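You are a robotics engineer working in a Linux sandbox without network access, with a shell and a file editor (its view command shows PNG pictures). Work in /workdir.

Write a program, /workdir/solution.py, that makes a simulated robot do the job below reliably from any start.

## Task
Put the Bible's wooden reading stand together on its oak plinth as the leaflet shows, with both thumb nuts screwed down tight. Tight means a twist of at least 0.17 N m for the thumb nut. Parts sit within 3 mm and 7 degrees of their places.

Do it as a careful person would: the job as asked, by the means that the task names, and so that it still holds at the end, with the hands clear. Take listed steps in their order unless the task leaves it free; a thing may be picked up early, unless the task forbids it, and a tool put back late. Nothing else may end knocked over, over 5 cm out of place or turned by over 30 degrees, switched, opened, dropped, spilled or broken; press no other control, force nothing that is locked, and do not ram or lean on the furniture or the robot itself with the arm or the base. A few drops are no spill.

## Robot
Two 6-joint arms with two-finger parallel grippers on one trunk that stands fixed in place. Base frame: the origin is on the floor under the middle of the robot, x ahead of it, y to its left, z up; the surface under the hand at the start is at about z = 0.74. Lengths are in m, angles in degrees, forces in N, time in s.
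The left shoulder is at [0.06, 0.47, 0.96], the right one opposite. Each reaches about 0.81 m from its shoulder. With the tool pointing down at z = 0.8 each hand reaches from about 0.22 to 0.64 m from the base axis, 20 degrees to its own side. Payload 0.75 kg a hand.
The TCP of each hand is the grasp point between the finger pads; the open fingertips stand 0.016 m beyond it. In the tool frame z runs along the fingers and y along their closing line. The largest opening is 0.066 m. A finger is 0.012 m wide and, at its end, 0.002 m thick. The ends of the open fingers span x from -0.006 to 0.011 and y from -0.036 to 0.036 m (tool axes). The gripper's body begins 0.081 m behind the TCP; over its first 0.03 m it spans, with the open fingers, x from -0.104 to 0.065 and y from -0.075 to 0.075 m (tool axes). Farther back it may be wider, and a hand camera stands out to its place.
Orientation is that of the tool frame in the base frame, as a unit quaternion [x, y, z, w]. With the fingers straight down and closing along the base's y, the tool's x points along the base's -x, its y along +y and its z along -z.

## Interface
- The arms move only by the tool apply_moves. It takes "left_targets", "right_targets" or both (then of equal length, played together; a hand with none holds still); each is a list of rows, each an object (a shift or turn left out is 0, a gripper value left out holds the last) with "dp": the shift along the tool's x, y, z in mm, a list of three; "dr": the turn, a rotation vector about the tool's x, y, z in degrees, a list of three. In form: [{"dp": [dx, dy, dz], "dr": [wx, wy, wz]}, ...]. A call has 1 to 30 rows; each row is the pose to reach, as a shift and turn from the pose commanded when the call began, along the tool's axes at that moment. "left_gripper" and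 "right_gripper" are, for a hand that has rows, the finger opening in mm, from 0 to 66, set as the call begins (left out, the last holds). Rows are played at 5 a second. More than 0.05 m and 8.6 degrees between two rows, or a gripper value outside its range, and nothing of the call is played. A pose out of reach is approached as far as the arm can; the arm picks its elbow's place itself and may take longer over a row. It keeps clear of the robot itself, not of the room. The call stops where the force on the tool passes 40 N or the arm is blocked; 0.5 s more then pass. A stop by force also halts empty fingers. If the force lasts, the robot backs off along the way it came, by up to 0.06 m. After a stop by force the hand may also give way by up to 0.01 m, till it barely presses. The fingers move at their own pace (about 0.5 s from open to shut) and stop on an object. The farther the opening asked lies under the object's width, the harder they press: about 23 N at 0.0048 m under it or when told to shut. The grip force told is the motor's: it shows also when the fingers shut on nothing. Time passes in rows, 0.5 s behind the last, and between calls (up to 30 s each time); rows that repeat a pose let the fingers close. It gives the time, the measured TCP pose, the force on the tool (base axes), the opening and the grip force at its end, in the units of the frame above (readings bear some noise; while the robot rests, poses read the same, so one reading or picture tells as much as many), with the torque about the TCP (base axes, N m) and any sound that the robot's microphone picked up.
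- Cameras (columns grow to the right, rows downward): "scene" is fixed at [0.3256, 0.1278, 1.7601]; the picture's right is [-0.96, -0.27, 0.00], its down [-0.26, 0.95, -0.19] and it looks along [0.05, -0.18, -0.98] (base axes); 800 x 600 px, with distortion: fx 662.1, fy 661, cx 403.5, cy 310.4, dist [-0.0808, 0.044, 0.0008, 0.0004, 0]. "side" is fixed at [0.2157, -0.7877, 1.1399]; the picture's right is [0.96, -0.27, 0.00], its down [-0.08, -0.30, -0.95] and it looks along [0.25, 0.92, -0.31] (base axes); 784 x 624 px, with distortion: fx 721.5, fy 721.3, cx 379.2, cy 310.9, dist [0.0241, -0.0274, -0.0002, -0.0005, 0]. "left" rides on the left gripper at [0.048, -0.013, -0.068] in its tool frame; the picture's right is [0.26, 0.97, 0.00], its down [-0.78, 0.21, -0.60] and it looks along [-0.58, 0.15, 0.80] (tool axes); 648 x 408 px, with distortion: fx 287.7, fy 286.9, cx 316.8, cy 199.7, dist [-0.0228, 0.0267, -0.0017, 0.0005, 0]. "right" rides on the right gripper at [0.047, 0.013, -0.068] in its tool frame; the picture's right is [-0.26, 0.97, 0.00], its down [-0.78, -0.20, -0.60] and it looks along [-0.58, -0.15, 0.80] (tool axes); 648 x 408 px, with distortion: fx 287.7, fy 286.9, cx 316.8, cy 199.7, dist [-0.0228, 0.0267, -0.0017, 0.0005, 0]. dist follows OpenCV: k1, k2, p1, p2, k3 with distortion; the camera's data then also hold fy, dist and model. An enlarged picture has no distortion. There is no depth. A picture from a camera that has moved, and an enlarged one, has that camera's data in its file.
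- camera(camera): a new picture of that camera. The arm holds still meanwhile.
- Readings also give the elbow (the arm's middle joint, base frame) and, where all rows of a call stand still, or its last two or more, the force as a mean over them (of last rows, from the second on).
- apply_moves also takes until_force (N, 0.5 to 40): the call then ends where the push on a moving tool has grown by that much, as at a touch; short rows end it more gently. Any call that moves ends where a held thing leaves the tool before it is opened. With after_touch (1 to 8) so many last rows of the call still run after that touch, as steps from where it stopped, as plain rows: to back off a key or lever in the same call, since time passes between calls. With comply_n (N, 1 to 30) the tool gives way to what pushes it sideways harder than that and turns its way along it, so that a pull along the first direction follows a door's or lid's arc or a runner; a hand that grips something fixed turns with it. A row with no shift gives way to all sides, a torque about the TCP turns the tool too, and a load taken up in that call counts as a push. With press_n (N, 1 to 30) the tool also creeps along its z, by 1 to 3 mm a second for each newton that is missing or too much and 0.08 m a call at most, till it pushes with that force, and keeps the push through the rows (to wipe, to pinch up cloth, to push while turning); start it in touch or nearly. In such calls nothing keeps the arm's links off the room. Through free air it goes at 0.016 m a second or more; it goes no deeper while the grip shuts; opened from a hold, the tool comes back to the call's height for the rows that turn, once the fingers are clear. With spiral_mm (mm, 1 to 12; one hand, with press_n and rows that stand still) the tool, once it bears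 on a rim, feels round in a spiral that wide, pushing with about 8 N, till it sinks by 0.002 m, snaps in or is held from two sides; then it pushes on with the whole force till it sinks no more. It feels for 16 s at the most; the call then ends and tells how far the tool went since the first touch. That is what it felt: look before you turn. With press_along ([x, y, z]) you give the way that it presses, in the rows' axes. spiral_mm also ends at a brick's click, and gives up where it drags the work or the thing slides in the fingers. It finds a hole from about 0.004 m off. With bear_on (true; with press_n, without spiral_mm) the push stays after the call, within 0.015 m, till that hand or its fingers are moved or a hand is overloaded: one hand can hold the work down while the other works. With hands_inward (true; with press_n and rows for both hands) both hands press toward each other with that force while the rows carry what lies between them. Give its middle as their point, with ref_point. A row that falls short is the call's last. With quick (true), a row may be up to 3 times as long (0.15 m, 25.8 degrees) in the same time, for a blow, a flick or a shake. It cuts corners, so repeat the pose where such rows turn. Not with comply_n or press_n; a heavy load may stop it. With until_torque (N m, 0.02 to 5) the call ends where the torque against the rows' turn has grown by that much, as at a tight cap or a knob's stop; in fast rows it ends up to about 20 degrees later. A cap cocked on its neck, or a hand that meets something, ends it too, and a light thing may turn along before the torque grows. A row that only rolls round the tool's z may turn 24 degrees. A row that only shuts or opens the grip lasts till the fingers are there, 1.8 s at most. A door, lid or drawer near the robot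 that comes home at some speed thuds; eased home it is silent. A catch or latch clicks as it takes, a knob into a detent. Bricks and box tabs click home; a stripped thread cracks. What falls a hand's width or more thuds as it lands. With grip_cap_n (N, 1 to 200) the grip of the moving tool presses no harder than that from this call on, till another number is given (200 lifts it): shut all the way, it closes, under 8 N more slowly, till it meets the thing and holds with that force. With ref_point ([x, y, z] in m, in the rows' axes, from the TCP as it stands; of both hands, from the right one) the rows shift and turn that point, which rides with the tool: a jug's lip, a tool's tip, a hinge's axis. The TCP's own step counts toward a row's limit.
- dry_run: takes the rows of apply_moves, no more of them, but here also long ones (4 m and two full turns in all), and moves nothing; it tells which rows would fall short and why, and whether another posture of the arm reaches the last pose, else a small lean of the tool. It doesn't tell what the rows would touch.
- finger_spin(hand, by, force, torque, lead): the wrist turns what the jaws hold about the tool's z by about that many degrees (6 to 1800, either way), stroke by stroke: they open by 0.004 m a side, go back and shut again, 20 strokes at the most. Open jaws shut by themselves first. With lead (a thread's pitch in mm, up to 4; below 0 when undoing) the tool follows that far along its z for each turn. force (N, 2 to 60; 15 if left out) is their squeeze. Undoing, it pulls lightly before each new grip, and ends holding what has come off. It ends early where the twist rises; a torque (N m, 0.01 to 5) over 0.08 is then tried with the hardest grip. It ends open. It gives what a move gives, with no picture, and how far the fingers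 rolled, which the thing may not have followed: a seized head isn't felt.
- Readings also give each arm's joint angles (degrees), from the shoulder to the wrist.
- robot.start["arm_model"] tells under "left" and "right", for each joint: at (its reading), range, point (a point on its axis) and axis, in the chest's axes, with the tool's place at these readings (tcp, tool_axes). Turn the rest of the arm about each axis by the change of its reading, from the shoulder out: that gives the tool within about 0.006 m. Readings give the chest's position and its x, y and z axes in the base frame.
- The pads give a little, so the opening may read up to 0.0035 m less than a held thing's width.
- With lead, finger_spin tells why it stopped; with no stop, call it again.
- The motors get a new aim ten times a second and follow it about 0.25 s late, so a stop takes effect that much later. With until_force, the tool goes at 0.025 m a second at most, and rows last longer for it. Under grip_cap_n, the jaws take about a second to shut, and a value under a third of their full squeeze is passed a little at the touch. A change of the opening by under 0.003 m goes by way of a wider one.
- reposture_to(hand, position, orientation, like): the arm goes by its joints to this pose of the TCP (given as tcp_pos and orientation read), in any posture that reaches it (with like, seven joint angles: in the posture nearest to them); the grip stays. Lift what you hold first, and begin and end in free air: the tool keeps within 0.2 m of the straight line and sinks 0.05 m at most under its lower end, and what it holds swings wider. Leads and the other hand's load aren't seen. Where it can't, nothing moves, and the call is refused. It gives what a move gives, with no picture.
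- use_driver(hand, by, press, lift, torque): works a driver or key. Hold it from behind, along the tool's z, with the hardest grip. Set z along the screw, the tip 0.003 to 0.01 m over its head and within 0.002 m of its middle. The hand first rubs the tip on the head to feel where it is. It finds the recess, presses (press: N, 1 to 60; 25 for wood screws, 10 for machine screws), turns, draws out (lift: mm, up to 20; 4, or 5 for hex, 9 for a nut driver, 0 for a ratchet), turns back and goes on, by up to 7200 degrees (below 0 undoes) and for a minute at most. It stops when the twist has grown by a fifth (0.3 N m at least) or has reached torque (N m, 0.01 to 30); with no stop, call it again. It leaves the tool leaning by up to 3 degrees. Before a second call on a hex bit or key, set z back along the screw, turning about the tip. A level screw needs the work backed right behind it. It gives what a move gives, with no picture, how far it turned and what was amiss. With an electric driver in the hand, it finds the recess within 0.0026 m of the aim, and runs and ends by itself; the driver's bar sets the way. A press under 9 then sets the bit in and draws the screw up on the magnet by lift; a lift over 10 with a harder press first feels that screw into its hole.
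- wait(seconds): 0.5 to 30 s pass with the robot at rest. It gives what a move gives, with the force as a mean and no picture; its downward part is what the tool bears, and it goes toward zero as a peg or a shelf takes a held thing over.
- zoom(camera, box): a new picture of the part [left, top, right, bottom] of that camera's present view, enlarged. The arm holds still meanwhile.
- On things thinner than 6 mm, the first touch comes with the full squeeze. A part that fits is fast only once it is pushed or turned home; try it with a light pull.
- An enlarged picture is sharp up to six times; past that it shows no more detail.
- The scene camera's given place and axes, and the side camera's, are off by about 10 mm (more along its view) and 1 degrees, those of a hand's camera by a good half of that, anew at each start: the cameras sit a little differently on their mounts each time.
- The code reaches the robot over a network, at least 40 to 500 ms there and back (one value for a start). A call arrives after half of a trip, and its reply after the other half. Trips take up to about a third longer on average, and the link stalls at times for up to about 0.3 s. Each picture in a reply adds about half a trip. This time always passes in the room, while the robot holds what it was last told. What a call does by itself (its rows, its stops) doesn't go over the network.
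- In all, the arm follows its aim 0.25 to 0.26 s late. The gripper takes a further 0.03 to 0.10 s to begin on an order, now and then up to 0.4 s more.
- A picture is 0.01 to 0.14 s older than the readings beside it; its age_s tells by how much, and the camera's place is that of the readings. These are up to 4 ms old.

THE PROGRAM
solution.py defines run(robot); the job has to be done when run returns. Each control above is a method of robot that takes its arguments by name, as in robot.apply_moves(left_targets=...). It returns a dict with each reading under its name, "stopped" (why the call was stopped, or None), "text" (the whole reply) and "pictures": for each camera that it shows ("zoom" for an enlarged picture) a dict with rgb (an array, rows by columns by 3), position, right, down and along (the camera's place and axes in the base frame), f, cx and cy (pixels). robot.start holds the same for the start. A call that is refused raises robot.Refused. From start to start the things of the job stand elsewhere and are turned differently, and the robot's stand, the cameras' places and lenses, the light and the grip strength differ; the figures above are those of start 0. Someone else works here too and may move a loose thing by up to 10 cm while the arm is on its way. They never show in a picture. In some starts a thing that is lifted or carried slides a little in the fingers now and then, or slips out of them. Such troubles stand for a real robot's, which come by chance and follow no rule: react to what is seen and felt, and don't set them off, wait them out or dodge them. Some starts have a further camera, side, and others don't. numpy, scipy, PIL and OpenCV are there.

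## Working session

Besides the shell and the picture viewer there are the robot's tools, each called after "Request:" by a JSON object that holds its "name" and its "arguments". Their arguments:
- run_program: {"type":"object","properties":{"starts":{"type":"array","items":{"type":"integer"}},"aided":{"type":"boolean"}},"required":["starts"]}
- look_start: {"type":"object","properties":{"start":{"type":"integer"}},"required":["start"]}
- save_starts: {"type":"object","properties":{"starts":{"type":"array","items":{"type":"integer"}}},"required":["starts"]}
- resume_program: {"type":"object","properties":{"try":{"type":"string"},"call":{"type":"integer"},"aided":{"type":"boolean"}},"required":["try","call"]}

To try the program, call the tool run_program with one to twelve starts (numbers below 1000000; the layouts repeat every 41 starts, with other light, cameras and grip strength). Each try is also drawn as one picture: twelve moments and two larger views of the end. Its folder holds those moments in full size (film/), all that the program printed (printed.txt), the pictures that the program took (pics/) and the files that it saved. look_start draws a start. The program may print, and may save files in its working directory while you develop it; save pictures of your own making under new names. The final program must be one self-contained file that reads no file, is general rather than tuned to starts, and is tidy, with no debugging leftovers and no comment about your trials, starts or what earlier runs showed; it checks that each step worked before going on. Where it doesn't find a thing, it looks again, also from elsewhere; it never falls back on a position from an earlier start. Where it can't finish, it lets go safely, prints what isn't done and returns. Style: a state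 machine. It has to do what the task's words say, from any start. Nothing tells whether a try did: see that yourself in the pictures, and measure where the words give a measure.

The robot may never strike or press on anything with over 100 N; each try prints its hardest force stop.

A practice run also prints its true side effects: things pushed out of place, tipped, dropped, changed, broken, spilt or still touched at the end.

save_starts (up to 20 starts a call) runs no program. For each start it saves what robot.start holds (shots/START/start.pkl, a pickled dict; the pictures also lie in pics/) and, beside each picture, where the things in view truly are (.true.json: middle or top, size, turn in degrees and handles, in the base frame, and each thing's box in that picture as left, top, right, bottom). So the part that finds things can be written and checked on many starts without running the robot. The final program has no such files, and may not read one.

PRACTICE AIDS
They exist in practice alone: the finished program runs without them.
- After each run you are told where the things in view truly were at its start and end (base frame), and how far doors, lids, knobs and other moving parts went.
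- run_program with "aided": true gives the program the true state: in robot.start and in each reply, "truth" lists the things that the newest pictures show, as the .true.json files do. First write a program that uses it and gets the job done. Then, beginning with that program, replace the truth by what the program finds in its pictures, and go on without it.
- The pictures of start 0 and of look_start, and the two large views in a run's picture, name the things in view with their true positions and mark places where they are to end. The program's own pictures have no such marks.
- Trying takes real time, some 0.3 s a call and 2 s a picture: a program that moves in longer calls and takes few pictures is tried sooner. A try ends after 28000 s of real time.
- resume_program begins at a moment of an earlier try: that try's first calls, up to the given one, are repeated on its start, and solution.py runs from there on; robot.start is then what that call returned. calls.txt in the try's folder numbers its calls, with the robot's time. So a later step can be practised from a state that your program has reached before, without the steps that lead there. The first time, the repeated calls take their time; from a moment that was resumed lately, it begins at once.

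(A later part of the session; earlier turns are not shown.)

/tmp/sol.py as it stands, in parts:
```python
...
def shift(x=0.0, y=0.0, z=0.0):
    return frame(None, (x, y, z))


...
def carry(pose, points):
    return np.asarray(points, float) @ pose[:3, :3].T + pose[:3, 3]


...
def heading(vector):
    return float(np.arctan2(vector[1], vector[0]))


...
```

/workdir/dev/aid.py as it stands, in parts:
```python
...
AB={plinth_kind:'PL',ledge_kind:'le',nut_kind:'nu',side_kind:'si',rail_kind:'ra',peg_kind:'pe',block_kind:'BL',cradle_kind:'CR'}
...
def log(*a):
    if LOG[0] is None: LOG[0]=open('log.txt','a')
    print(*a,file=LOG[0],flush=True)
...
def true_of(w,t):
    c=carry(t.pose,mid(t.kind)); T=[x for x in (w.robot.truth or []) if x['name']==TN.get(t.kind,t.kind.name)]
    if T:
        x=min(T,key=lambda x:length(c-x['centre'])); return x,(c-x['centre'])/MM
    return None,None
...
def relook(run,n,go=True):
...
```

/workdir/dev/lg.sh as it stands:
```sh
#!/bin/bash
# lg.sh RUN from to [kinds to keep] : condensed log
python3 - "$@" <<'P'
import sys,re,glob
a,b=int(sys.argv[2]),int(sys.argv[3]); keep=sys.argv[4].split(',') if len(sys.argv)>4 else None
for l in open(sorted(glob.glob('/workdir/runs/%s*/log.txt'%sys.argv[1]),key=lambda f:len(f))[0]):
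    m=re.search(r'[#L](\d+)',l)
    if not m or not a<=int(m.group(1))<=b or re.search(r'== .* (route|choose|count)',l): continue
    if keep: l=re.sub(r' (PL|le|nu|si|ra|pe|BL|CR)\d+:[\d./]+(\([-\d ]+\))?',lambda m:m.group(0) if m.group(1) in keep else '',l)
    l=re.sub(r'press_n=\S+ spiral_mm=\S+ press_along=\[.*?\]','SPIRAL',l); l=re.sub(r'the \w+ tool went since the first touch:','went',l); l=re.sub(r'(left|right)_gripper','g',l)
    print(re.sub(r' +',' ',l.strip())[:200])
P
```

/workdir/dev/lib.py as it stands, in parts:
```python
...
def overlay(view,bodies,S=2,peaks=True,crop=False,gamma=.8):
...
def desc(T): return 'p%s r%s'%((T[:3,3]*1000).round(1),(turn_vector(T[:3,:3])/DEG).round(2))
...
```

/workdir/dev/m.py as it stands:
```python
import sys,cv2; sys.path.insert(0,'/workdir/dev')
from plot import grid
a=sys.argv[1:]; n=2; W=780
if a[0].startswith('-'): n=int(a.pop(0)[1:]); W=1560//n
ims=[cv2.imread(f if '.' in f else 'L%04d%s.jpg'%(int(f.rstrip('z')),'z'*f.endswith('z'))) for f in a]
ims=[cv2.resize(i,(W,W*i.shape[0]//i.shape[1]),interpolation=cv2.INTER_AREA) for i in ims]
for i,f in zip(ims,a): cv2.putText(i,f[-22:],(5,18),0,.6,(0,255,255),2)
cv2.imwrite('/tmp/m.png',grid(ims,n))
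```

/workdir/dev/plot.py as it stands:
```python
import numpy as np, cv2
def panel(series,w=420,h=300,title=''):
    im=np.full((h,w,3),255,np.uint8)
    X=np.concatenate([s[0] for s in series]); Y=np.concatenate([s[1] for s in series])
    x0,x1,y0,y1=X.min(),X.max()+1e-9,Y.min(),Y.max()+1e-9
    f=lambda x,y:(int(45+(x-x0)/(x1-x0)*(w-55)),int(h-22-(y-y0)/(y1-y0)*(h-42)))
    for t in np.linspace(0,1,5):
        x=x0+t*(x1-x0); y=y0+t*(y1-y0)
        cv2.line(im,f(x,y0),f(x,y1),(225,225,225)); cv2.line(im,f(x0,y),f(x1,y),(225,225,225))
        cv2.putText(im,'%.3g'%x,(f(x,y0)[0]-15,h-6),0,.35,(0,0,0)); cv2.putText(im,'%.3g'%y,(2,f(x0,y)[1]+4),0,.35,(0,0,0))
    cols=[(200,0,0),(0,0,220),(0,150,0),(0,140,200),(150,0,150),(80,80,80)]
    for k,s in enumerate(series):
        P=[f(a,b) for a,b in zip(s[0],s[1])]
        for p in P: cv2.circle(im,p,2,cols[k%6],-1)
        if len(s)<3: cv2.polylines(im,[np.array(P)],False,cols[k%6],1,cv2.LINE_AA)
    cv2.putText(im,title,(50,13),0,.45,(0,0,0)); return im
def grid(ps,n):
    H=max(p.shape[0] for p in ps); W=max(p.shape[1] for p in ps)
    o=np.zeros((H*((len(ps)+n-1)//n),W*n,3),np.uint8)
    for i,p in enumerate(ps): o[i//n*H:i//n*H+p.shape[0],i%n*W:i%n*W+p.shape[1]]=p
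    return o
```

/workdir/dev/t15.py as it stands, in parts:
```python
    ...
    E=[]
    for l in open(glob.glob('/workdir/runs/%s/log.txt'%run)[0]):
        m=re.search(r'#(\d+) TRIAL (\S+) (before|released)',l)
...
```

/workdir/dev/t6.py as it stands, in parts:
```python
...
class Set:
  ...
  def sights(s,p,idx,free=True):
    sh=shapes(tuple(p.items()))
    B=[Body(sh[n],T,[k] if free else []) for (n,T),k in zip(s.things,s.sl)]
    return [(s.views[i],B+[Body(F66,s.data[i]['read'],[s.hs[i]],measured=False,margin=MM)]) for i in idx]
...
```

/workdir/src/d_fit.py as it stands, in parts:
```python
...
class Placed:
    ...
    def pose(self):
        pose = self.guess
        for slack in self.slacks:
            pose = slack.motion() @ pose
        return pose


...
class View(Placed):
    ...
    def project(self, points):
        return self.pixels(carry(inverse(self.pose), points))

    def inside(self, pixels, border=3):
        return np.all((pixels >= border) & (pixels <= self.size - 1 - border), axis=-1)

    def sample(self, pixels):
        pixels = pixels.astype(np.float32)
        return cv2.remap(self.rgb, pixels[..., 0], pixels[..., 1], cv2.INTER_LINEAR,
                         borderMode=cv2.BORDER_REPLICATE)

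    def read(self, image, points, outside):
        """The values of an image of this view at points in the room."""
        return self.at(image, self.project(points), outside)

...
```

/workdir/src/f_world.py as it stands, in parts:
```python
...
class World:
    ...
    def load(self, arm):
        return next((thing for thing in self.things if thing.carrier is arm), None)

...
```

```bash
cd /workdir; dev/lg.sh 035_start14 0 305 PL,le | grep -v "^#.* n[0-9]* [lr] .*tz[-0-9.]*$" | cut -c1-170 | head -120
```

```text
== #0 0s/0s wake
== #2 5s/2s survey
#36 51s n2 l [359.4 198.1 996.6] F[-8 7 -3] o19.9 tz0.01 g=20.0
#38 53s n2 l [359.3 197.9 996.8] F[-3 2 -2] o65.7 tz-0.02 g=66.0
L40 l ok 0.9s
L41 l ok 1.1s
L43 l ok 1.1s
L44 l ok 0.8s
#47 82s n2 r [ 357.9 -149.9 993.8] F[-6 -8 -2] o20.2 tz-0.02 g=20.0
#49 84s n2 r [ 358.1 -149.8 993.9] F[-6 -7 -2] o65.7 tz0.01 g=66.0
L51 r ok 1.3s PL414:0.82/1.0(-24 13 0) le262:0.81/0.8(-25 13 0)
L52 r ok 1.4s PL414:0.83/1.0(-24 12 0) le262:0.81/0.8(-25 12 0)
L54 r ok 2.3s PL325:0.77/1.0(-25 11 0) le211:0.85/0.8(-26 11 0)
L55 r ok 1.5s PL325:0.78/1.0(-25 10 0) le211:0.85/0.8(-26 11 0)
L57 r ok 4.1s PL400:0.79/1.0(-24 12 0) le192:0.85/0.8(-26 12 0)
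L58 r ok 3.5s PL400:0.79/1.0(-24 12 0) le194:0.85/0.8(-26 12 0)
L61 l ok 1.4s
L62 l ok 1.8s
L64 l ok 1.7s
L65 l ok 1.1s
L68 r ok 1.5s PL392:0.93/1.0(-27 12 0)
L69 r ok 1.7s PL391:0.94/1.0(-27 12 0)
L71 r ok 2.1s PL330:0.81/1.0(-24 11 0) le173:0.91/0.8(-26 11 0)
L72 r ok 1.7s PL331:0.82/1.0(-24 11 0) le174:0.91/0.8(-26 11 0)
== #72 164s/250s make_way
== #72 164s/251s approach le r[-3 0 10 t0 c0.0]
#73 178s n13 r [ 386.2 -301. 812.1] F[-9 -4 2] o55.9 tz0.12 g=56.0
L74 r ok 3.5s PL190:0.77/1.0(-27 13 0) le183:0.76/0.9(-28 12 0)
== #74 178s/261s pick le
L76 r ok 1.3s PL138:0.72/1.0(-27 13 0) le176:0.87/0.9(-28 13 0)
#82 188s n2 r [ 385.3 -293.4 757.6] F[-6 -3 12] o37.4 tz0.14 g=0.0
L84 r ok 1.3s PL112:0.78/1.0(-26 14 0) le147:0.88/0.9(-28 13 -1) HOLD p[ 2.8 0.1 17. ] r[ -0.01 -179.85 0.68]
== #84 191s/272s lay_down le
L88 r ok 1.0s le150:0.85/1.0(-29 6 -2) HOLD p[ 1.9 0.1 17.3] r[ -0.02 -179.84 1.04]
#95 209s n2 r [ 418.8 -557.9 755.9] F[-7 0 11] o55.2 tz0.19 g=56.0
L97 r ok 0.8s le175:0.92/1.0(-29 6 0)
== #97 211s/292s make_way le
== #97 211s/292s slide
#98 216s n15 r [ 538.6 -163.6 815.7] F[-19 -10 1] o35.3 tz-0.04 g=35.7
L99 r ok 0.9s PL172:0.85/1.0(-27 11 0)
L101 r ok 1.0s PL149:0.87/1.0(-27 11 0)
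#106 225s n2 r [ 543.4 -169.4 766.2] F[-10 -7 6] o28.3 tz0.07 g=0.0
L109 r ok 3.2s PL368:0.83/1.0(-23 14 0)
L112 r ok 2.9s PL359:0.82/1.0(-23 15 0)
#114 234s n2 r [ 477.2 -189.3 766.4] F[-6 -3 -1] o35.7 tz0.03 g=35.7
L117 r ok 2.5s PL385:0.80/1.0(-23 14 0) le9:0.78/0.0(-29 6 0)
== #117 236s/319s make_way
== #117 236s/320s approach le r[-3 0 10 t0 c0.0]
#118 242s n14 r [ 414.8 -555.7 821.6] F[11 -4 -5] o55.6 tz0.06 g=56.0
L119 r ok 0.9s le179:0.92/1.0(-27 9 0)
== #119 242s/323s pick le
L121 r ok 1.0s le177:0.89/1.0(-26 10 0)
#127 252s n2 r [ 417.4 -560.9 756.2] F[-4 1 1] o48.5 tz0.16 g=0.0 stopped in row 1 (right hand): the force on the tool passed its limit at 40 N (the readings are from aft
!! #127 TROUBLE the right hand has not got the ledge bar
== #127 252s/330s recover le
#129 254s n2 r [ 414.2 -565.7 756. ] F[ 1 0 -1] o55.4 tz-0.05 g=56.0
== #131 259s/334s search le
L133 S ok 1.5s PL573:0.84/1.0(-23 15 0)
L134 S ok 4.2s PL12:0.89/1.0(-22 14 0)
L135 S ok 2.7s PL275:0.83/1.0(-23 14 0)
L136 S ok 2.1s
L137 S ok 1.7s
L138 S ok 1.7s PL350:0.81/1.0(-23 15 0)
L139 S NO 2.1s
L140 S NO 3.1s
L141 S NO 2.5s
L165 l ok 1.4s
L166 l ok 1.1s
L168 l ok 0.9s
L169 l ok 0.9s
L172 r ok 1.8s PL306:0.83/1.0(-25 14 0) le231:0.88/0.6(-29 13 0)
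L173 r ok 1.9s PL302:0.83/1.0(-25 14 0) le231:0.87/0.6(-29 13 0)
L175 r ok 1.1s PL411:0.77/1.0(-23 12 0) le142:0.92/0.9(-26 11 0)
L176 r ok 1.4s PL411:0.77/1.0(-23 11 0) le142:0.93/0.9(-26 10 0)
L178 r ok 1.5s PL242:0.82/1.0(-22 14 0) le149:0.84/0.7(-27 10 0)
L179 r ok 2.0s PL242:0.82/1.0(-22 14 0) le149:0.83/0.7(-27 11 0)
L182 l ok 1.4s
L183 l ok 1.4s
L185 l ok 1.2s
L186 l ok 0.9s
== #186 389s/522s make_way le
== #186 389s/522s approach le r[-3 0 10 t0 c0.0]
#188 398s n9 r [ 418.5 -567.9 817.7] F[ 1 -1 4] o55.4 tz0.13 g=56.0
L189 r ok 0.8s le169:0.93/1.0(-29 14 0)
== #189 398s/526s pick le
L191 r ok 0.8s le175:0.89/1.0(-29 14 0)
#197 408s n2 r [ 415. -572.7 756. ] F[-5 -3 24] o37.4 tz-0.06 g=0.0
L199 r ok 1.6s le147:0.79/1.0(-30 15 1) HOLD p[ 4.4 0.1 17.9] r[ -0.67 179.94 -0.09]
== #199 411s/537s insert le
L203 r ok 3.6s PL414:0.82/1.0(-23 15 0) le249:0.72/0.9(-23 13 1) HOLD p[ 5.3 0.1 17.6] r[ -0.68 179.84 0.4 ]
L206 r ok 2.9s PL375:0.81/1.0(-23 15 0) le249:0.69/0.9(-23 13 1) HOLD p[ 4.7 0.1 17.8] r[ -0.7 179.84 0.47]
#212 448s n2 r [ 538.4 -282.8 800. ] F[ 9 2 10] o37.4 tz0.15 SPIRAL went [-0.0012, 0.0, -0.002]
SINK #212 le False [ 0.4 0. 28.3] [ 0.7 0.7 26.1]
L216 r ok 2.6s PL380:0.81/1.0(-23 15 0) le248:0.73/0.9(-23 13 -0) HOLD p[ 4.2 0.3 15.6] r[ -0.56 179.72 -1.14]
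#225 471s n2 r [ 533.7 -287.7 784. ] F[11 3 4] o37.4 tz-0.07 SPIRAL went [-0.0043, -0.006, -0.0122] | stopped in row 2 (right hand): it sank and bears again, or is held f
SINK #225 le False [ 0.3 1.9 27.9] [-4.3 -3.9 12.4]
L229 r ok 2.7s PL378:0.80/1.0(-23 14 0) le241:0.73/0.8(-24 14 1) HOLD p[ 4.7 0.1 10.6] r[ -0.63 -173.63 -0.46]
#238 502s n2 r [ 537.2 -279.8 790.6] F[-9 -4 10] o37.2 tz0.28 SPIRAL went [-0.0002, 0.0004, -0.0024]
SINK #238 le False [ 1.5 1.6 29.3] [ 1.2 2.1 26.6]
L242 r ok 3.1s PL367:0.81/1.0(-23 14 0) le229:0.73/0.9(-24 13 1) HOLD p[4.1 0.1 8.2] r[ 0.54 -173.79 -1.22]
#253 537s n2 r [ 535.5 -284.5 775.6] F[15 7 9] o32.5 tz0.08 SPIRAL went [-0.0007, -0.0002, -0.0001]
SINK #253 le False [ 0.3 2.1 28.4] [-0.4 0.3 14. ]
L257 r ok 2.6s PL364:0.81/1.0(-23 14 0) le170:0.66/0.9(-24 14 1) HOLD p[ 2.9 0.4 -7.3] r[ 0.17 -173.91 -4.46]
#266 569s n2 r [ 542.5 -283.3 774.5] F[-7 -4 12] o32.5 tz0.17 SPIRAL went [0.0026, 0.0017, -0.0021]
SINK #266 le False [ 1.7 -0.6 30.2] [ 4.9 1.3 28.4]
!! #267 TROUBLE the ledge bar does not go into its place
== #267 570s/698s recover le
== #270 572s/702s search le
L272 S ok 2.1s PL377:0.80/1.0(-23 15 0) le75:0.40/0.4(-23 13 1)
L273 S ok 3.5s PL16:0.84/0.0(-23 15 0)
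L274 S ok 3.7s PL237:0.83/1.0(-23 14 0) le42:0.53/0.5(-24 13 0)
L275 S ok 3.1s
L276 S ok 3.2s
L277 S ok 2.5s PL318:0.79/1.0(-23 15 0) le8:0.14/0.1(-25 13 -1)
L278 S NO 2.4s
L279 S ok 2.2s PL55:0.90/1.0(-24 14 0)
== #280 572s/729s make_way le
!! #280 TROUBLE there is no way on for the ledge bar
== #280 572s/730s recover le
== #283 589s/733s search le
```

```bash
cd /workdir; dev/lg.sh 035_start14 119 128 PL,le;  dev/lg.sh 035_start14 199 226 PL,le; cd runs/035_start14; python3 ../../dev/m.py -2 206 206z 216 216z
```

```text
L119 r ok 0.9s le179:0.92/1.0(-27 9 0)
== #119 242s/323s pick le
#120 244s n5 r [ 417.7 -554.4 776.6] F[ 0 -1 5] o55.6 tz0.10
L121 r ok 1.0s le177:0.89/1.0(-26 10 0)
#122 246s n2 r [ 419.3 -553.6 762. ] F[2 0 4] o55.6 tz-0.05
#123 247s n2 r [ 418.2 -553.9 757. ] F[-8 2 6] o55.6 tz-0.07
#124 248s n2 r [ 419.3 -553.8 756.2] F[-12 3 14] o56.3 tz-0.01
#125 249s n2 r [ 419.5 -553.9 756. ] F[-17 5 22] o56.3 tz-0.09
#126 250s n2 r [ 419.7 -553.9 755.9] F[-15 4 28] o56.5 tz-0.17
#127 252s n2 r [ 417.4 -560.9 756.2] F[-4 1 1] o48.5 tz0.16 g=0.0 stopped in row 1 (right hand): the force on the tool passed its limit at 40 N (the readings are from after the stop)
!! #127 TROUBLE the right hand has not got the ledge bar
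== #127 252s/330s recover le
#128 253s n2 r [ 414.2 -565.3 756. ] F[-3 1 -1] o48.5 tz-0.08
L199 r ok 1.6s le147:0.79/1.0(-30 15 1) HOLD p[ 4.4 0.1 17.9] r[ -0.67 179.94 -0.09]
== #199 411s/537s insert le
#200 413s n3 r [ 409.9 -568.5 805.7] F[ 3 -1 -9] o37.4 tz0.09
#201 419s n26 r [ 539.1 -291.4 822.9] F[-14 -6 0] o37.4 tz-0.04
L203 r ok 3.6s PL414:0.82/1.0(-23 15 0) le249:0.72/0.9(-23 13 1) HOLD p[ 5.3 0.1 17.6] r[ -0.68 179.84 0.4 ]
#204 423s n3 r [ 538.3 -283.9 805.8] F[-1 -1 4] o37.4 tz-0.04
L206 r ok 2.9s PL375:0.81/1.0(-23 15 0) le249:0.69/0.9(-23 13 1) HOLD p[ 4.7 0.1 17.8] r[ -0.7 179.84 0.47]
#207 426s n2 r [ 537.8 -283.7 804.9] F[ 5 1 -5] o37.4 tz-0.05
#208 427s n2 r [ 538.3 -283.3 804.4] F[-5 -2 2] o37.4 tz-0.02
#209 428s n2 r [ 538.3 -282.9 802.2] F[-6 -5 6] o37.4 tz0.00
#210 430s n4 r [ 539.6 -282.3 801.9] F[-4 -2 17] o37.4 tz0.10
#211 431s n2 r [ 539.4 -282.4 802.1] F[-5 -2 5] o37.4 tz0.12
#212 448s n2 r [ 538.4 -282.8 800. ] F[ 9 2 10] o37.4 tz0.15 SPIRAL went [-0.0012, 0.0, -0.002]
SINK #212 le False [ 0.4 0. 28.3] [ 0.7 0.7 26.1]
#213 449s n2 r [ 532.5 -283.2 800.3] F[ 1 0 -3] o37.4 tz-0.04
#214 450s n2 r [ 530.7 -282.5 801.5] F[-15 -5 2] o37.4 tz-0.02
L216 r ok 2.6s PL380:0.81/1.0(-23 15 0) le248:0.73/0.9(-23 13 -0) HOLD p[ 4.2 0.3 15.6] r[ -0.56 179.72 -1.14]
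#217 454s n2 r [ 533.8 -282. 800.2] F[7 3 2] o37.4 tz-0.04
#218 455s n2 r [ 535.7 -281.9 799.8] F[12 5 3] o37.4 tz0.00
#219 456s n2 r [ 535.8 -281.9 799.8] F[-2 0 3] o37.4 tz0.01
#220 457s n2 r [ 537.4 -281.9 799.7] F[ 1 1 10] o37.4 tz0.02
#221 458s n2 r [ 537.5 -281.8 799.6] F[-14 -4 11] o37.4 tz0.03
#222 460s n2 r [ 537.7 -281.8 799.5] F[ 2 3 15] o37.4 tz0.00
#223 461s n4 r [ 538. -282. 795.9] F[-1 1 19] o37.4 tz0.02
#224 462s n2 r [ 538. -282. 795.9] F[-12 -3 12] o37.4 tz0.05
#225 471s n2 r [ 533.7 -287.7 784. ] F[11 3 4] o37.4 tz-0.07 SPIRAL went [-0.0043, -0.006, -0.0122] | stopped in row 2 (right hand): it sank and bears again, or is held from two sides
SINK #225 le False [ 0.3 1.9 27.9] [-4.3 -3.9 12.4]
#226 472s n4 r [ 531.4 -288.4 799.4] F[ 10 3 -10] o37.4 tz0.09
```

View /tmp/m.png

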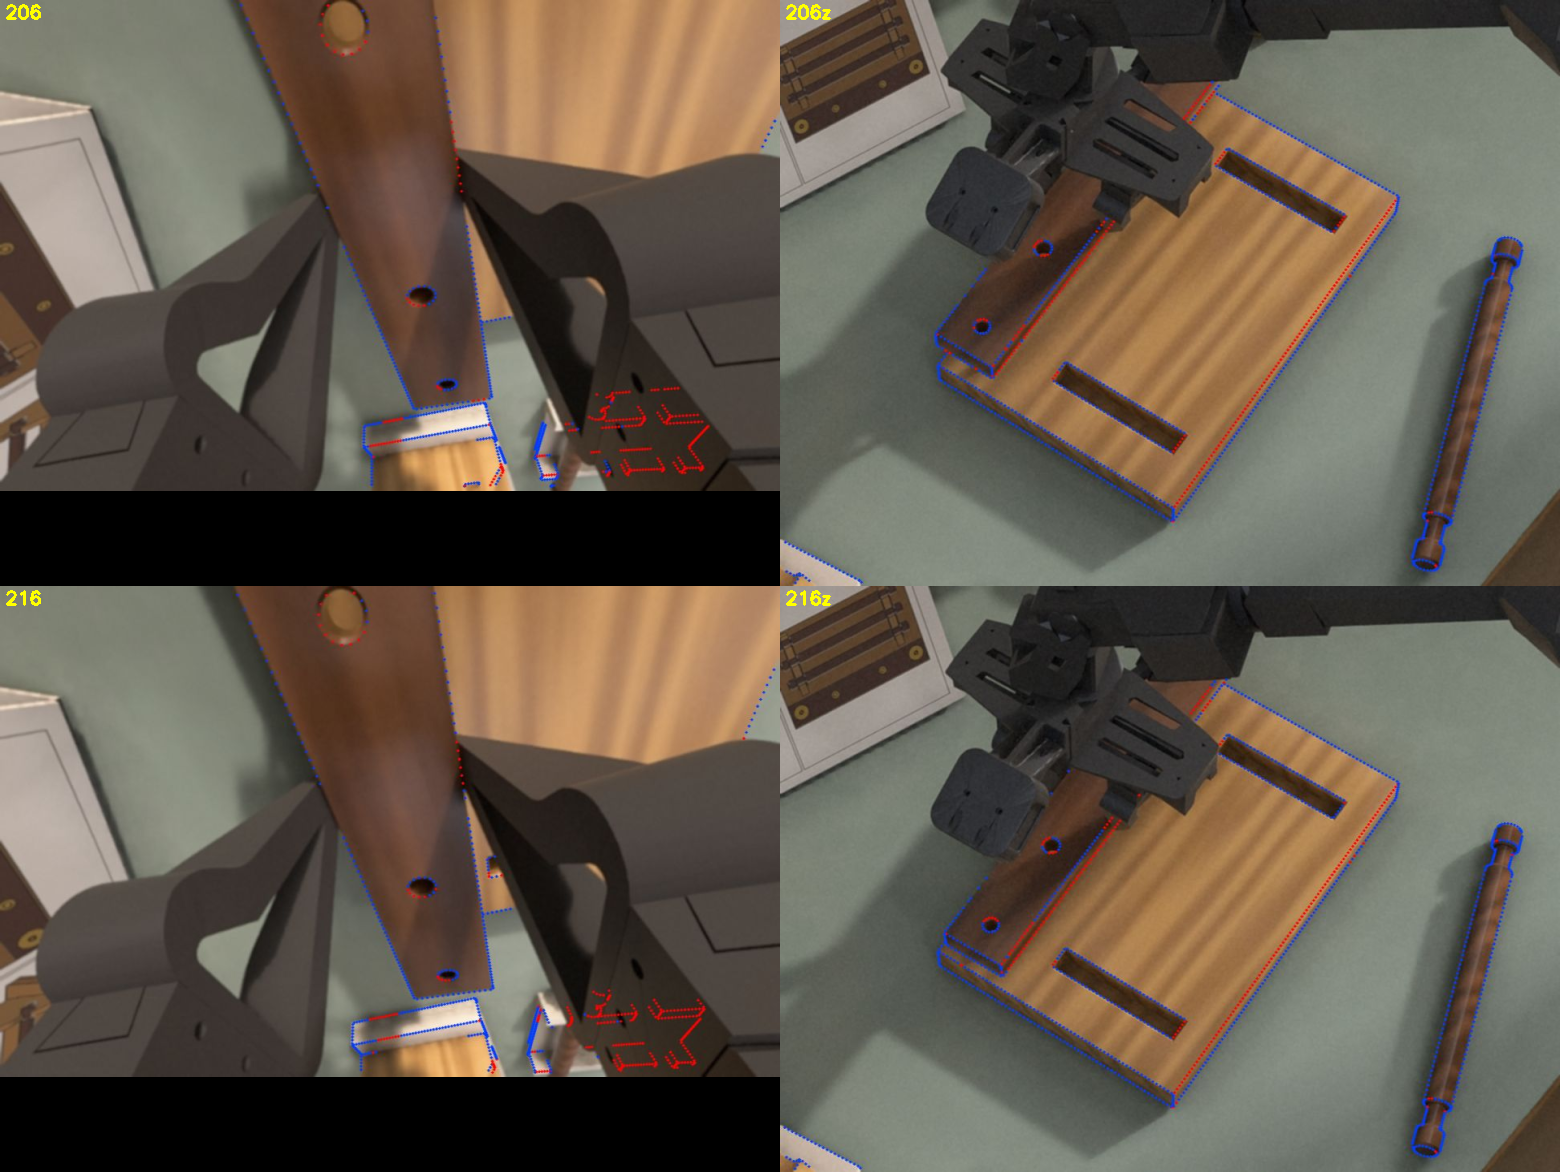

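```bash
cd /workdir/dev; cat > t16.py <<'P'
from aid import *
run,n=sys.argv[1],int(sys.argv[2])
w,arm,t=relook(run,n)
for th in w.things:
    if th.seen>12:
        x,d=true_of(w,th)
        print(AB[th.kind],desc(th.pose),'yaw %.1f'%(heading(th.pose[:3,0])/DEG),x and (x['yaw'],x['tilt'],x['centre']),d)
print(desc(w.scene_error),w.scene_known,w.sights[-1][0].pose[:3,3])
im=overlay(*w.sights[-1],S=3.2,crop=False)
if len(sys.argv)>3:
    x0,y0,x1,y1=[int(float(v)*im.shape[1]/780) for v in sys.argv[3:7]]; im=im[y0:y1,x0:x1]
cv2.imwrite('/tmp/m.png',im)
P
./py t16.py 035_start14 206 140 80 630 540
```

```text
  L206 r ok 1.4s PL375:0.81/1.0(-23 15 0) CR49:0.75/0.5 ra246:0.91/0.7(-26 18 0) le249:0.69/0.9(-23 13 1) BL118:0.80/0.8 si43:0.81/1.0(-18 15 -0) HOLD p[ 4.7  0.1 17.8] r[ -0.7  179.84   0.47]
PL p[ 457.2 -281.5  740. ] r[ 0.    0.   94.25] yaw 94.2 (95.0, 0, [0.48, -0.296, 0.762]) [-22.839  14.519   0.   ]
CR p[353.6  41.7 740. ] r[ 0.    0.   87.43] yaw 87.4 None None
ra p[ 280.3 -328.6  748. ] r[  0.     0.   111.88] yaw 111.9 (113.0, 0, [0.306, -0.347, 0.748]) [-25.663  18.409   0.   ]
le p[ 515.8 -275.6  787.5] r[ 0.49 -0.11 94.24] yaw 94.2 (-85.0, 0, [0.539, -0.289, 0.794]) [-23.121  13.375   0.501]
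BL p[515.5  75.4 740. ] r[  0.     0.   -80.52] yaw -80.5 None None
si p[527.6  10.8 745.9] r[ -0.67  -0.27 -81.03] yaw -81.0 (-80.0, 0, [0.546, -0.003, 0.816]) [-18.196  14.586  -0.105]
p[ 16.8  15.7 -12.3] r[ 0.52 -0.56 -0.01] True [0.014 0.352 2.18 ]
```

View /tmp/m.png

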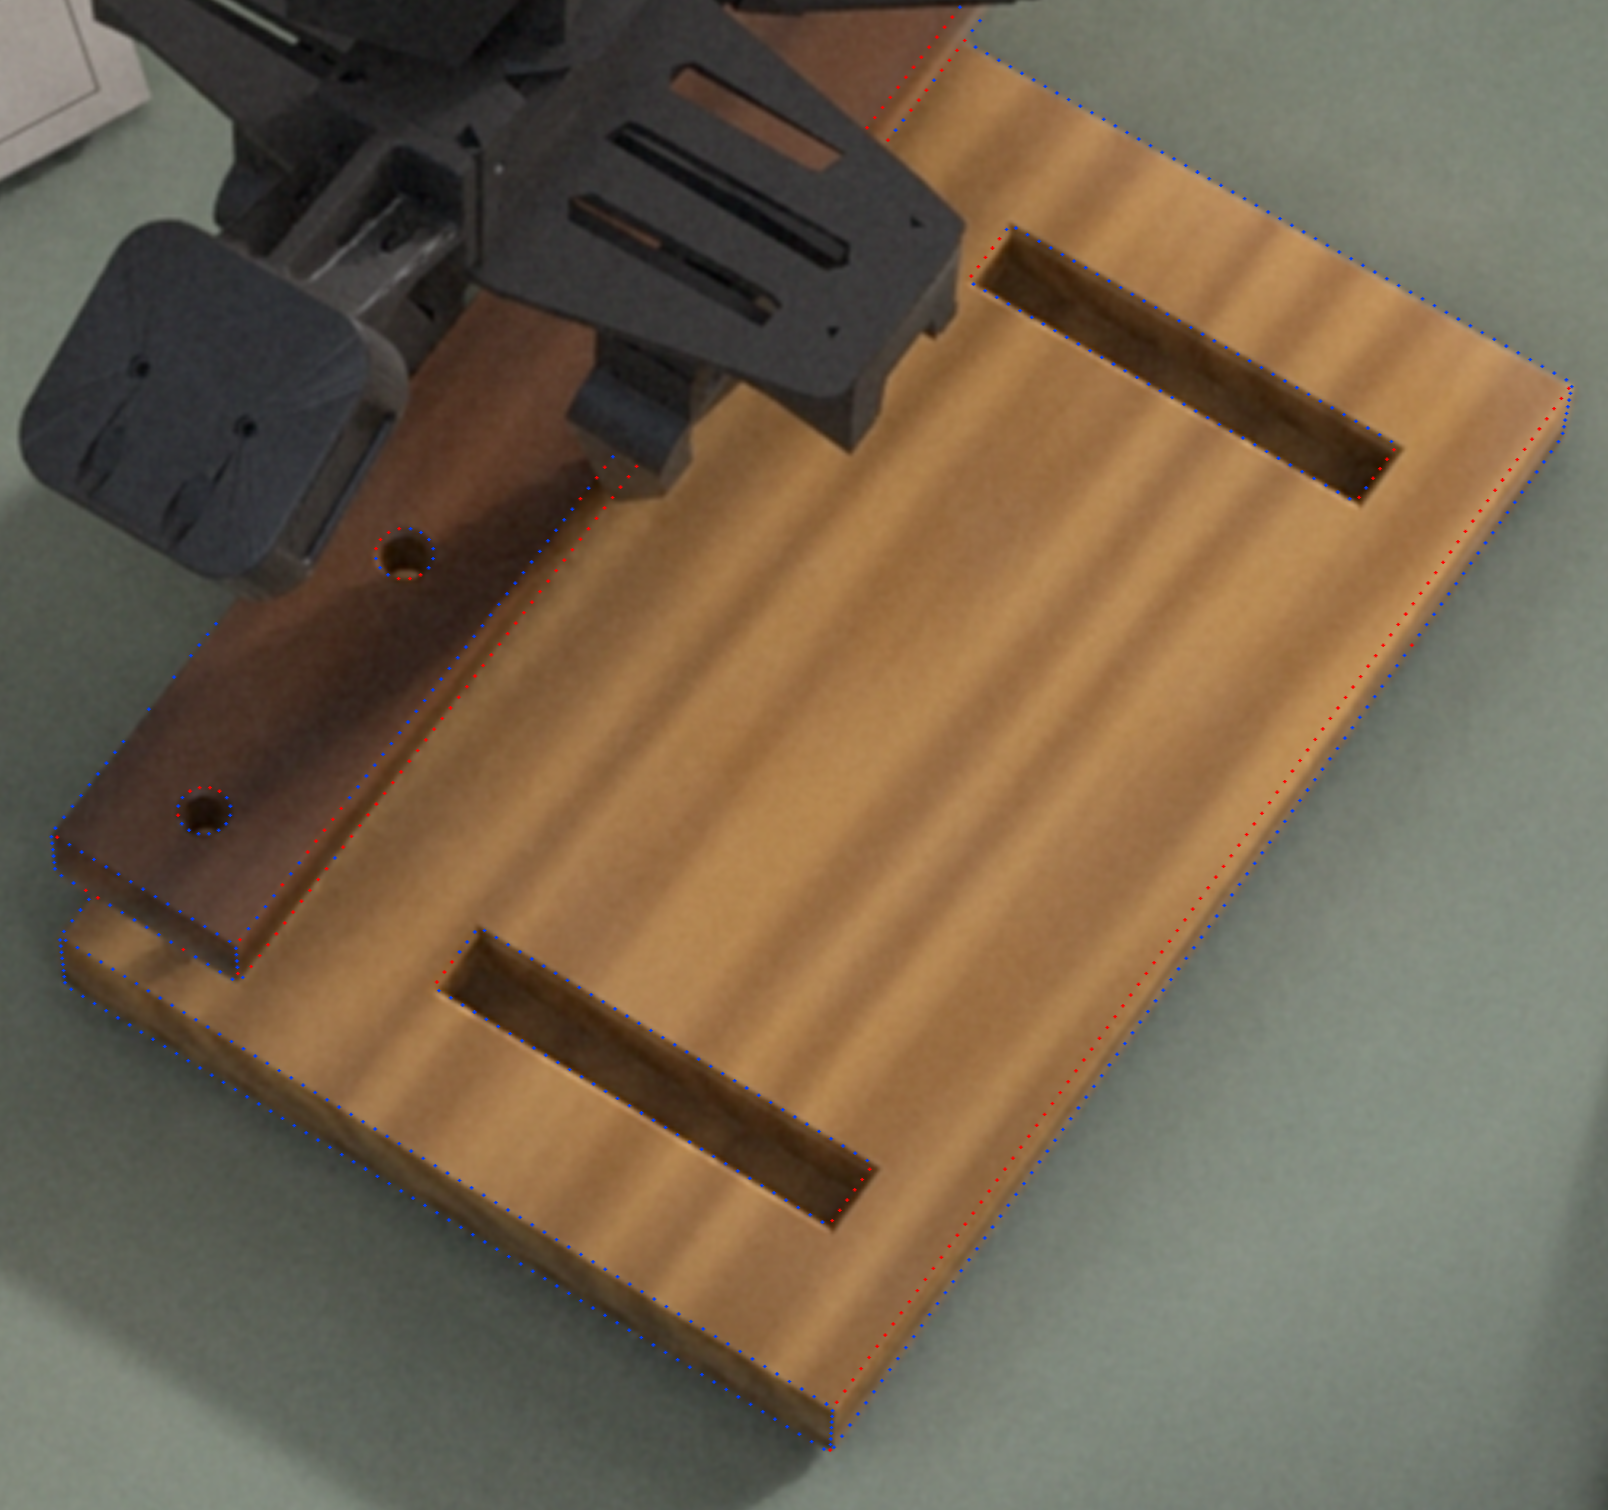

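```bash
cd /workdir/runs; for r in 032_* 034_* 035_*; do echo "== $r: $(awk '/== .* insert le/{f=1} /== .* check le/{f=0} f' $r/log.txt | grep -E "SPIRAL|spiral|SINK|  L" | sed -E 's/.*(spiral).*touch: (\[[^]]*\]).*/SPIRAL\2/; s/.*PL[0-9:./]*(\([^)]*\)).* le[0-9:./]*(\([^)]*\)).*/\1\2/' | cut -c1-60 | tr '\n' ' ' | cut -c1-400)"; done; grep -h SINK 035_*/log.txt | sed 's/  */ /g'
```

```text
== 032_start0: (7 1 0)(7 1 0) (7 1 0)(7 1 -0) (8 1 0)(6 0 -1) (7 1 0)(7 0 -2) 
== 032_start2: (-12 -1 0)(-12 -1 -1) (-12 -1 0)(-11 -1 -1) SPIRAL[0.0001, 0.0001, -0.0014] (-12 0 0)(-12 -1 -0) (-12 -0 0)(-12 -1 0) 
== 032_start35: (-1 3 0)(-1 3 0) (-1 3 0)(-1 3 1) (3 -1 0)(-1 4 1) (-1 4 0)(-1 3 0) (-1 3 0)(-1 3 0) (-1 4 0)(-1 3 -2) 
== 032_start37: (2 -12 0)(2 -12 -0) (2 -12 0)(2 -11 -0) (9 -16 0)(2 -11 -0) (2 -12 0)(1 -11 0) (9 -17 0)(1 -12 1) (1 -13 0)(2 -12 -0) SPIRAL[-0.0054, -0.0044, -0.0256] (6 -13 0)(1 -12 -1) (2 -13 0)(2 -11 0) (3 -9 0)(2 -12 -0) (2 -11 0)(2 -12 -1) 
== 034_start3: (8 -4 0)(8 -3 2) (8 -4 0)(8 -3 1) (8 -4 0)(8 -4 0) 
== 034_start35: (-1 3 0)(-0 4 2) (-1 3 0)(-0 3 -0) (-0 2 0)(-0 3 -2) 
== 035_start11: (-6 -5 0)(-6 -4 1) (-6 -5 0)(-7 -4 1)   SINK #166 le True [ 0.2 -0.4 27. ] [ 0.4 -0.1  1.3] (-6 -5 0)(-6 -5 -1) 
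== 035_start14: (-23 15 0)(-23 13 1) (-23 15 0)(-23 13 1) SPIRAL[-0.0012, 0.0, -0.002]   SINK #212 le False [ 0.4  0.  28.3] [ 0.7  0.7 26.1] (-23 15 0)(-23 13 -0) SPIRAL[-0.0043, -0.006, -0.0122]   SINK #225 le False [ 0.3  1.9 27.9] [-4.3 -3.9 12.4] (-23 14 0)(-24 14 1) SPIRAL[-0.0002, 0.0004, -0.0024]   SINK #238 le False [ 1.5  1.6 29.3] [ 1.2  2.1 26.6] (-23 14 0)(-24 13 1) SPIRAL[-0.0007, -0.0002, -0.0001] 
== 035_start4: (10 11 0)(10 12 1) (10 11 0)(11 12 -0)   SINK #131 le True [ 0.1 -0.  27.5] [ 1.6  0.1 -0.1] (11 11 0)(10 11 -0) 
== 035_start5: (7 -0 0)(7 0 -0) (7 -0 0)(8 1 -0)   SINK #186 le True [ 0.6 -0.2 28.4] [ 0.4  0.1 -0.5] (7 -0 0)(6 -0 -1) 
 SINK #166 le True [ 0.2 -0.4 27. ] [ 0.4 -0.1 1.3]
 SINK #192 nu True [0.5 0. 6.9] [ 0.9 1. -0.3]
 SINK #293 nu True [-0.2 -0.2 7.6] [0.8 0.4 0.4]
 SINK #386 si True [ 0.1 0.4 15.4] [ 1.8 0.8 -0.6]
 SINK #440 si True [-0.9 -0.4 13. ] [1.2 0.3 0.9]
 SINK #492 ra True [-0. -0.6 21.7] [2.2 1.6 0.6]
 SINK #543 ra True [-0.6 0.1 21. ] [2.1 1.2 1.7]
 SINK #596 ra True [ 1. 0.5 24. ] [0.8 0. 1. ]
 SINK #679 pe True [ 0.1 -0.2 15. ] [ 1.6 0.4 -1.1]
 SINK #731 pe True [ 0.9 -0.7 15.2] [1.1 0.2 1. ]
 SINK #212 le False [ 0.4 0. 28.3] [ 0.7 0.7 26.1]
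 SINK #225 le False [ 0.3 1.9 27.9] [-4.3 -3.9 12.4]
 SINK #238 le False [ 1.5 1.6 29.3] [ 1.2 2.1 26.6]
 SINK #253 le False [ 0.3 2.1 28.4] [-0.4 0.3 14. ]
 SINK #266 le False [ 1.7 -0.6 30.2] [ 4.9 1.3 28.4]
 SINK #131 le True [ 0.1 -0. 27.5] [ 1.6 0.1 -0.1]
 SINK #160 nu True [-0.2 -0. 7.9] [ 0.6 -0.6 0.4]
 SINK #249 nu True [0.1 0.8 5.6] [-0.1 -0.4 0.5]
 SINK #349 si True [ 0.6 -0. 14.6] [-3. -0. -0.1]
 SINK #418 si False [-0.3 -0.1 13.7] [-5.5 2.2 5.1]
 SINK #429 si True [-0.1 -0. 14.3] [-0.5 0.3 1.4]
 SINK #484 ra True [-0.5 0.2 21.8] [0.8 0.9 0.8]
 SINK #557 ra False [-1.1 -0.2 21.5] [2.8 1.2 5.4]
 SINK #572 ra True [-1.2 0. 21. ] [ 0.4 0.9 -0.7]
 SINK #605 ra True [-0.4 0.3 23.9] [ 0.4 0.9 -0.2]
 SINK #651 pe True [ 0.1 0.4 15.8] [ 1.1 0.5 -2.9]
 SINK #700 pe True [-0.7 0.4 13.6] [ 0.5 1.3 -2.4]
 SINK #186 le True [ 0.6 -0.2 28.4] [ 0.4 0.1 -0.5]
 SINK #212 nu True [-0.2 0.2 6.5] [ 0.7 -0.5 -0.9]
 SINK #290 nu True [-0.9 0.9 6.3] [ 0.8 0.2 -0.3]
 SINK #415 si True [-1.7 0. 13.1] [ 0.6 -0.6 -0.1]
 SINK #473 si True [-0.9 -0.8 13.1] [ 3.1 2.1 -0.7]
 SINK #510 ra True [-0.7 -0.1 20.7] [-0.6 1.7 2.1]
 SINK #559 ra True [-0.5 -0. 20.8] [-0.4 1. 0.2]
 SINK #609 ra True [-0.1 0.3 21.9] [-0.2 3.7 0.4]
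 SINK #660 pe True [-0.7 -0.9 13.2] [-0.7 -0.1 -0.5]
 SINK #710 pe True [-0.1 -0.1 14.3] [ 3.1 0.2 -8.1]
 SINK #721 pe True [ 0.4 -0. 12.8] [3.3 1.7 3.1]
```

```bash
cd /workdir/dev; cat > t17.py <<'P'
from aid import *
import re
ims=[]
for run in sys.argv[1:]:
    L=open('/workdir/runs/%s/log.txt'%run).read()
    L=L[L.index('insert le'):]; n=int(re.findall(r'  L(\d+)',L)[1])
    w,arm,t=relook(run,n); le=w.load(arm); row=[]
    for view,bodies in w.sights:
        b=[b for b in bodies if b.shape is LEDGE][0]
        for x in(-102,-42,42,102):
            T=b.pose@shift(x*MM,0,.014)
            if view.inside(view.project(T[:3,3])) and not view.read(view.greys,T[:3,3],True):
                S=14; xs=np.arange(-8*S,8*S)/S; X,Y=np.meshgrid(xs,-xs)
                o=np.ascontiguousarray((255*(view.sample(view.project(carry(T,np.stack([X,Y,0*X],-1)*MM)))[:,:,::-1]/255)**.6).astype(np.uint8))
                for r in(3,4,5):
                    for a in range(0,360,30): cv2.circle(o,(int(8*S+r*S*np.cos(a*DEG)),int(8*S+r*S*np.sin(a*DEG))),1,(255,255,0),-1)
                cv2.putText(o,'%s %d'%('H' if view is w.sights[0][0] else 'S',x),(3,14),0,.5,(0,255,255)); row.append(o)
    ims+=(row+[np.zeros_like(row[0])]*7)[:7]
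cv2.imwrite('/tmp/m.png',grid(ims,7))
P
./py t17.py 035_start14 035_start4 035_start5 035_start11 034_start3 034_start35 | cut -c1-200
```

```text
  L206 r ok 1.5s PL375:0.81/1.0(-23 15 0) CR49:0.75/0.5 ra246:0.91/0.7(-26 18 0) le249:0.69/0.9(-23 13 1) BL118:0.80/0.8 si43:0.81/1.0(-18 15 -0) HOLD p[ 4.7  0.1 17.8] r[ -0.7  179.84   0.47]
  L122 r ok 0.4s PL301:0.89/1.0(10 11 0) BL6:1.00/1.0 le271:0.57/0.7(11 12 -0) HOLD p[ 0.1  0.4 18.6] r[  -0.43 -179.79    1.73]
  L178 r ok 0.5s PL366:0.89/1.0(7 -0 0) nu15:1.00/1.0(5 1 1) ra139:0.72/0.6(8 0 0) le261:0.67/1.0(8 1 -0) HOLD p[-0.8  0.4 19.4] r[  -0.37 -179.93    2.54]
  L158 r ok 0.4s PL334:0.87/1.0(-6 -5 0) le202:0.85/0.9(-7 -4 1) HOLD p[-2.5  0.1 16.2] r[  0.   179.21  -1.12]
  L144 r ok 0.6s PL298:0.85/1.0(8 -4 0) ra14:0.98/0.8(7 -3 -0) le265:0.77/0.8(8 -2 2) nu63:0.91/1.0(8 -3 1) nu37:0.93/1.0(8 -3 0) ra120:0.78/0.3(7 -4 0) HOLD p[ 0.3  0.1 17.4] r[ -0.53 179.13  -2.56]
  L155 r ok 0.5s PL256:0.89/1.0(-1 2 0) le201:0.68/0.8(-0 2 -0) ra169:0.74/0.7(0 2 0) HOLD p[ 2.1  0.  17.2] r[ -0.26 179.55  -2.09]
```

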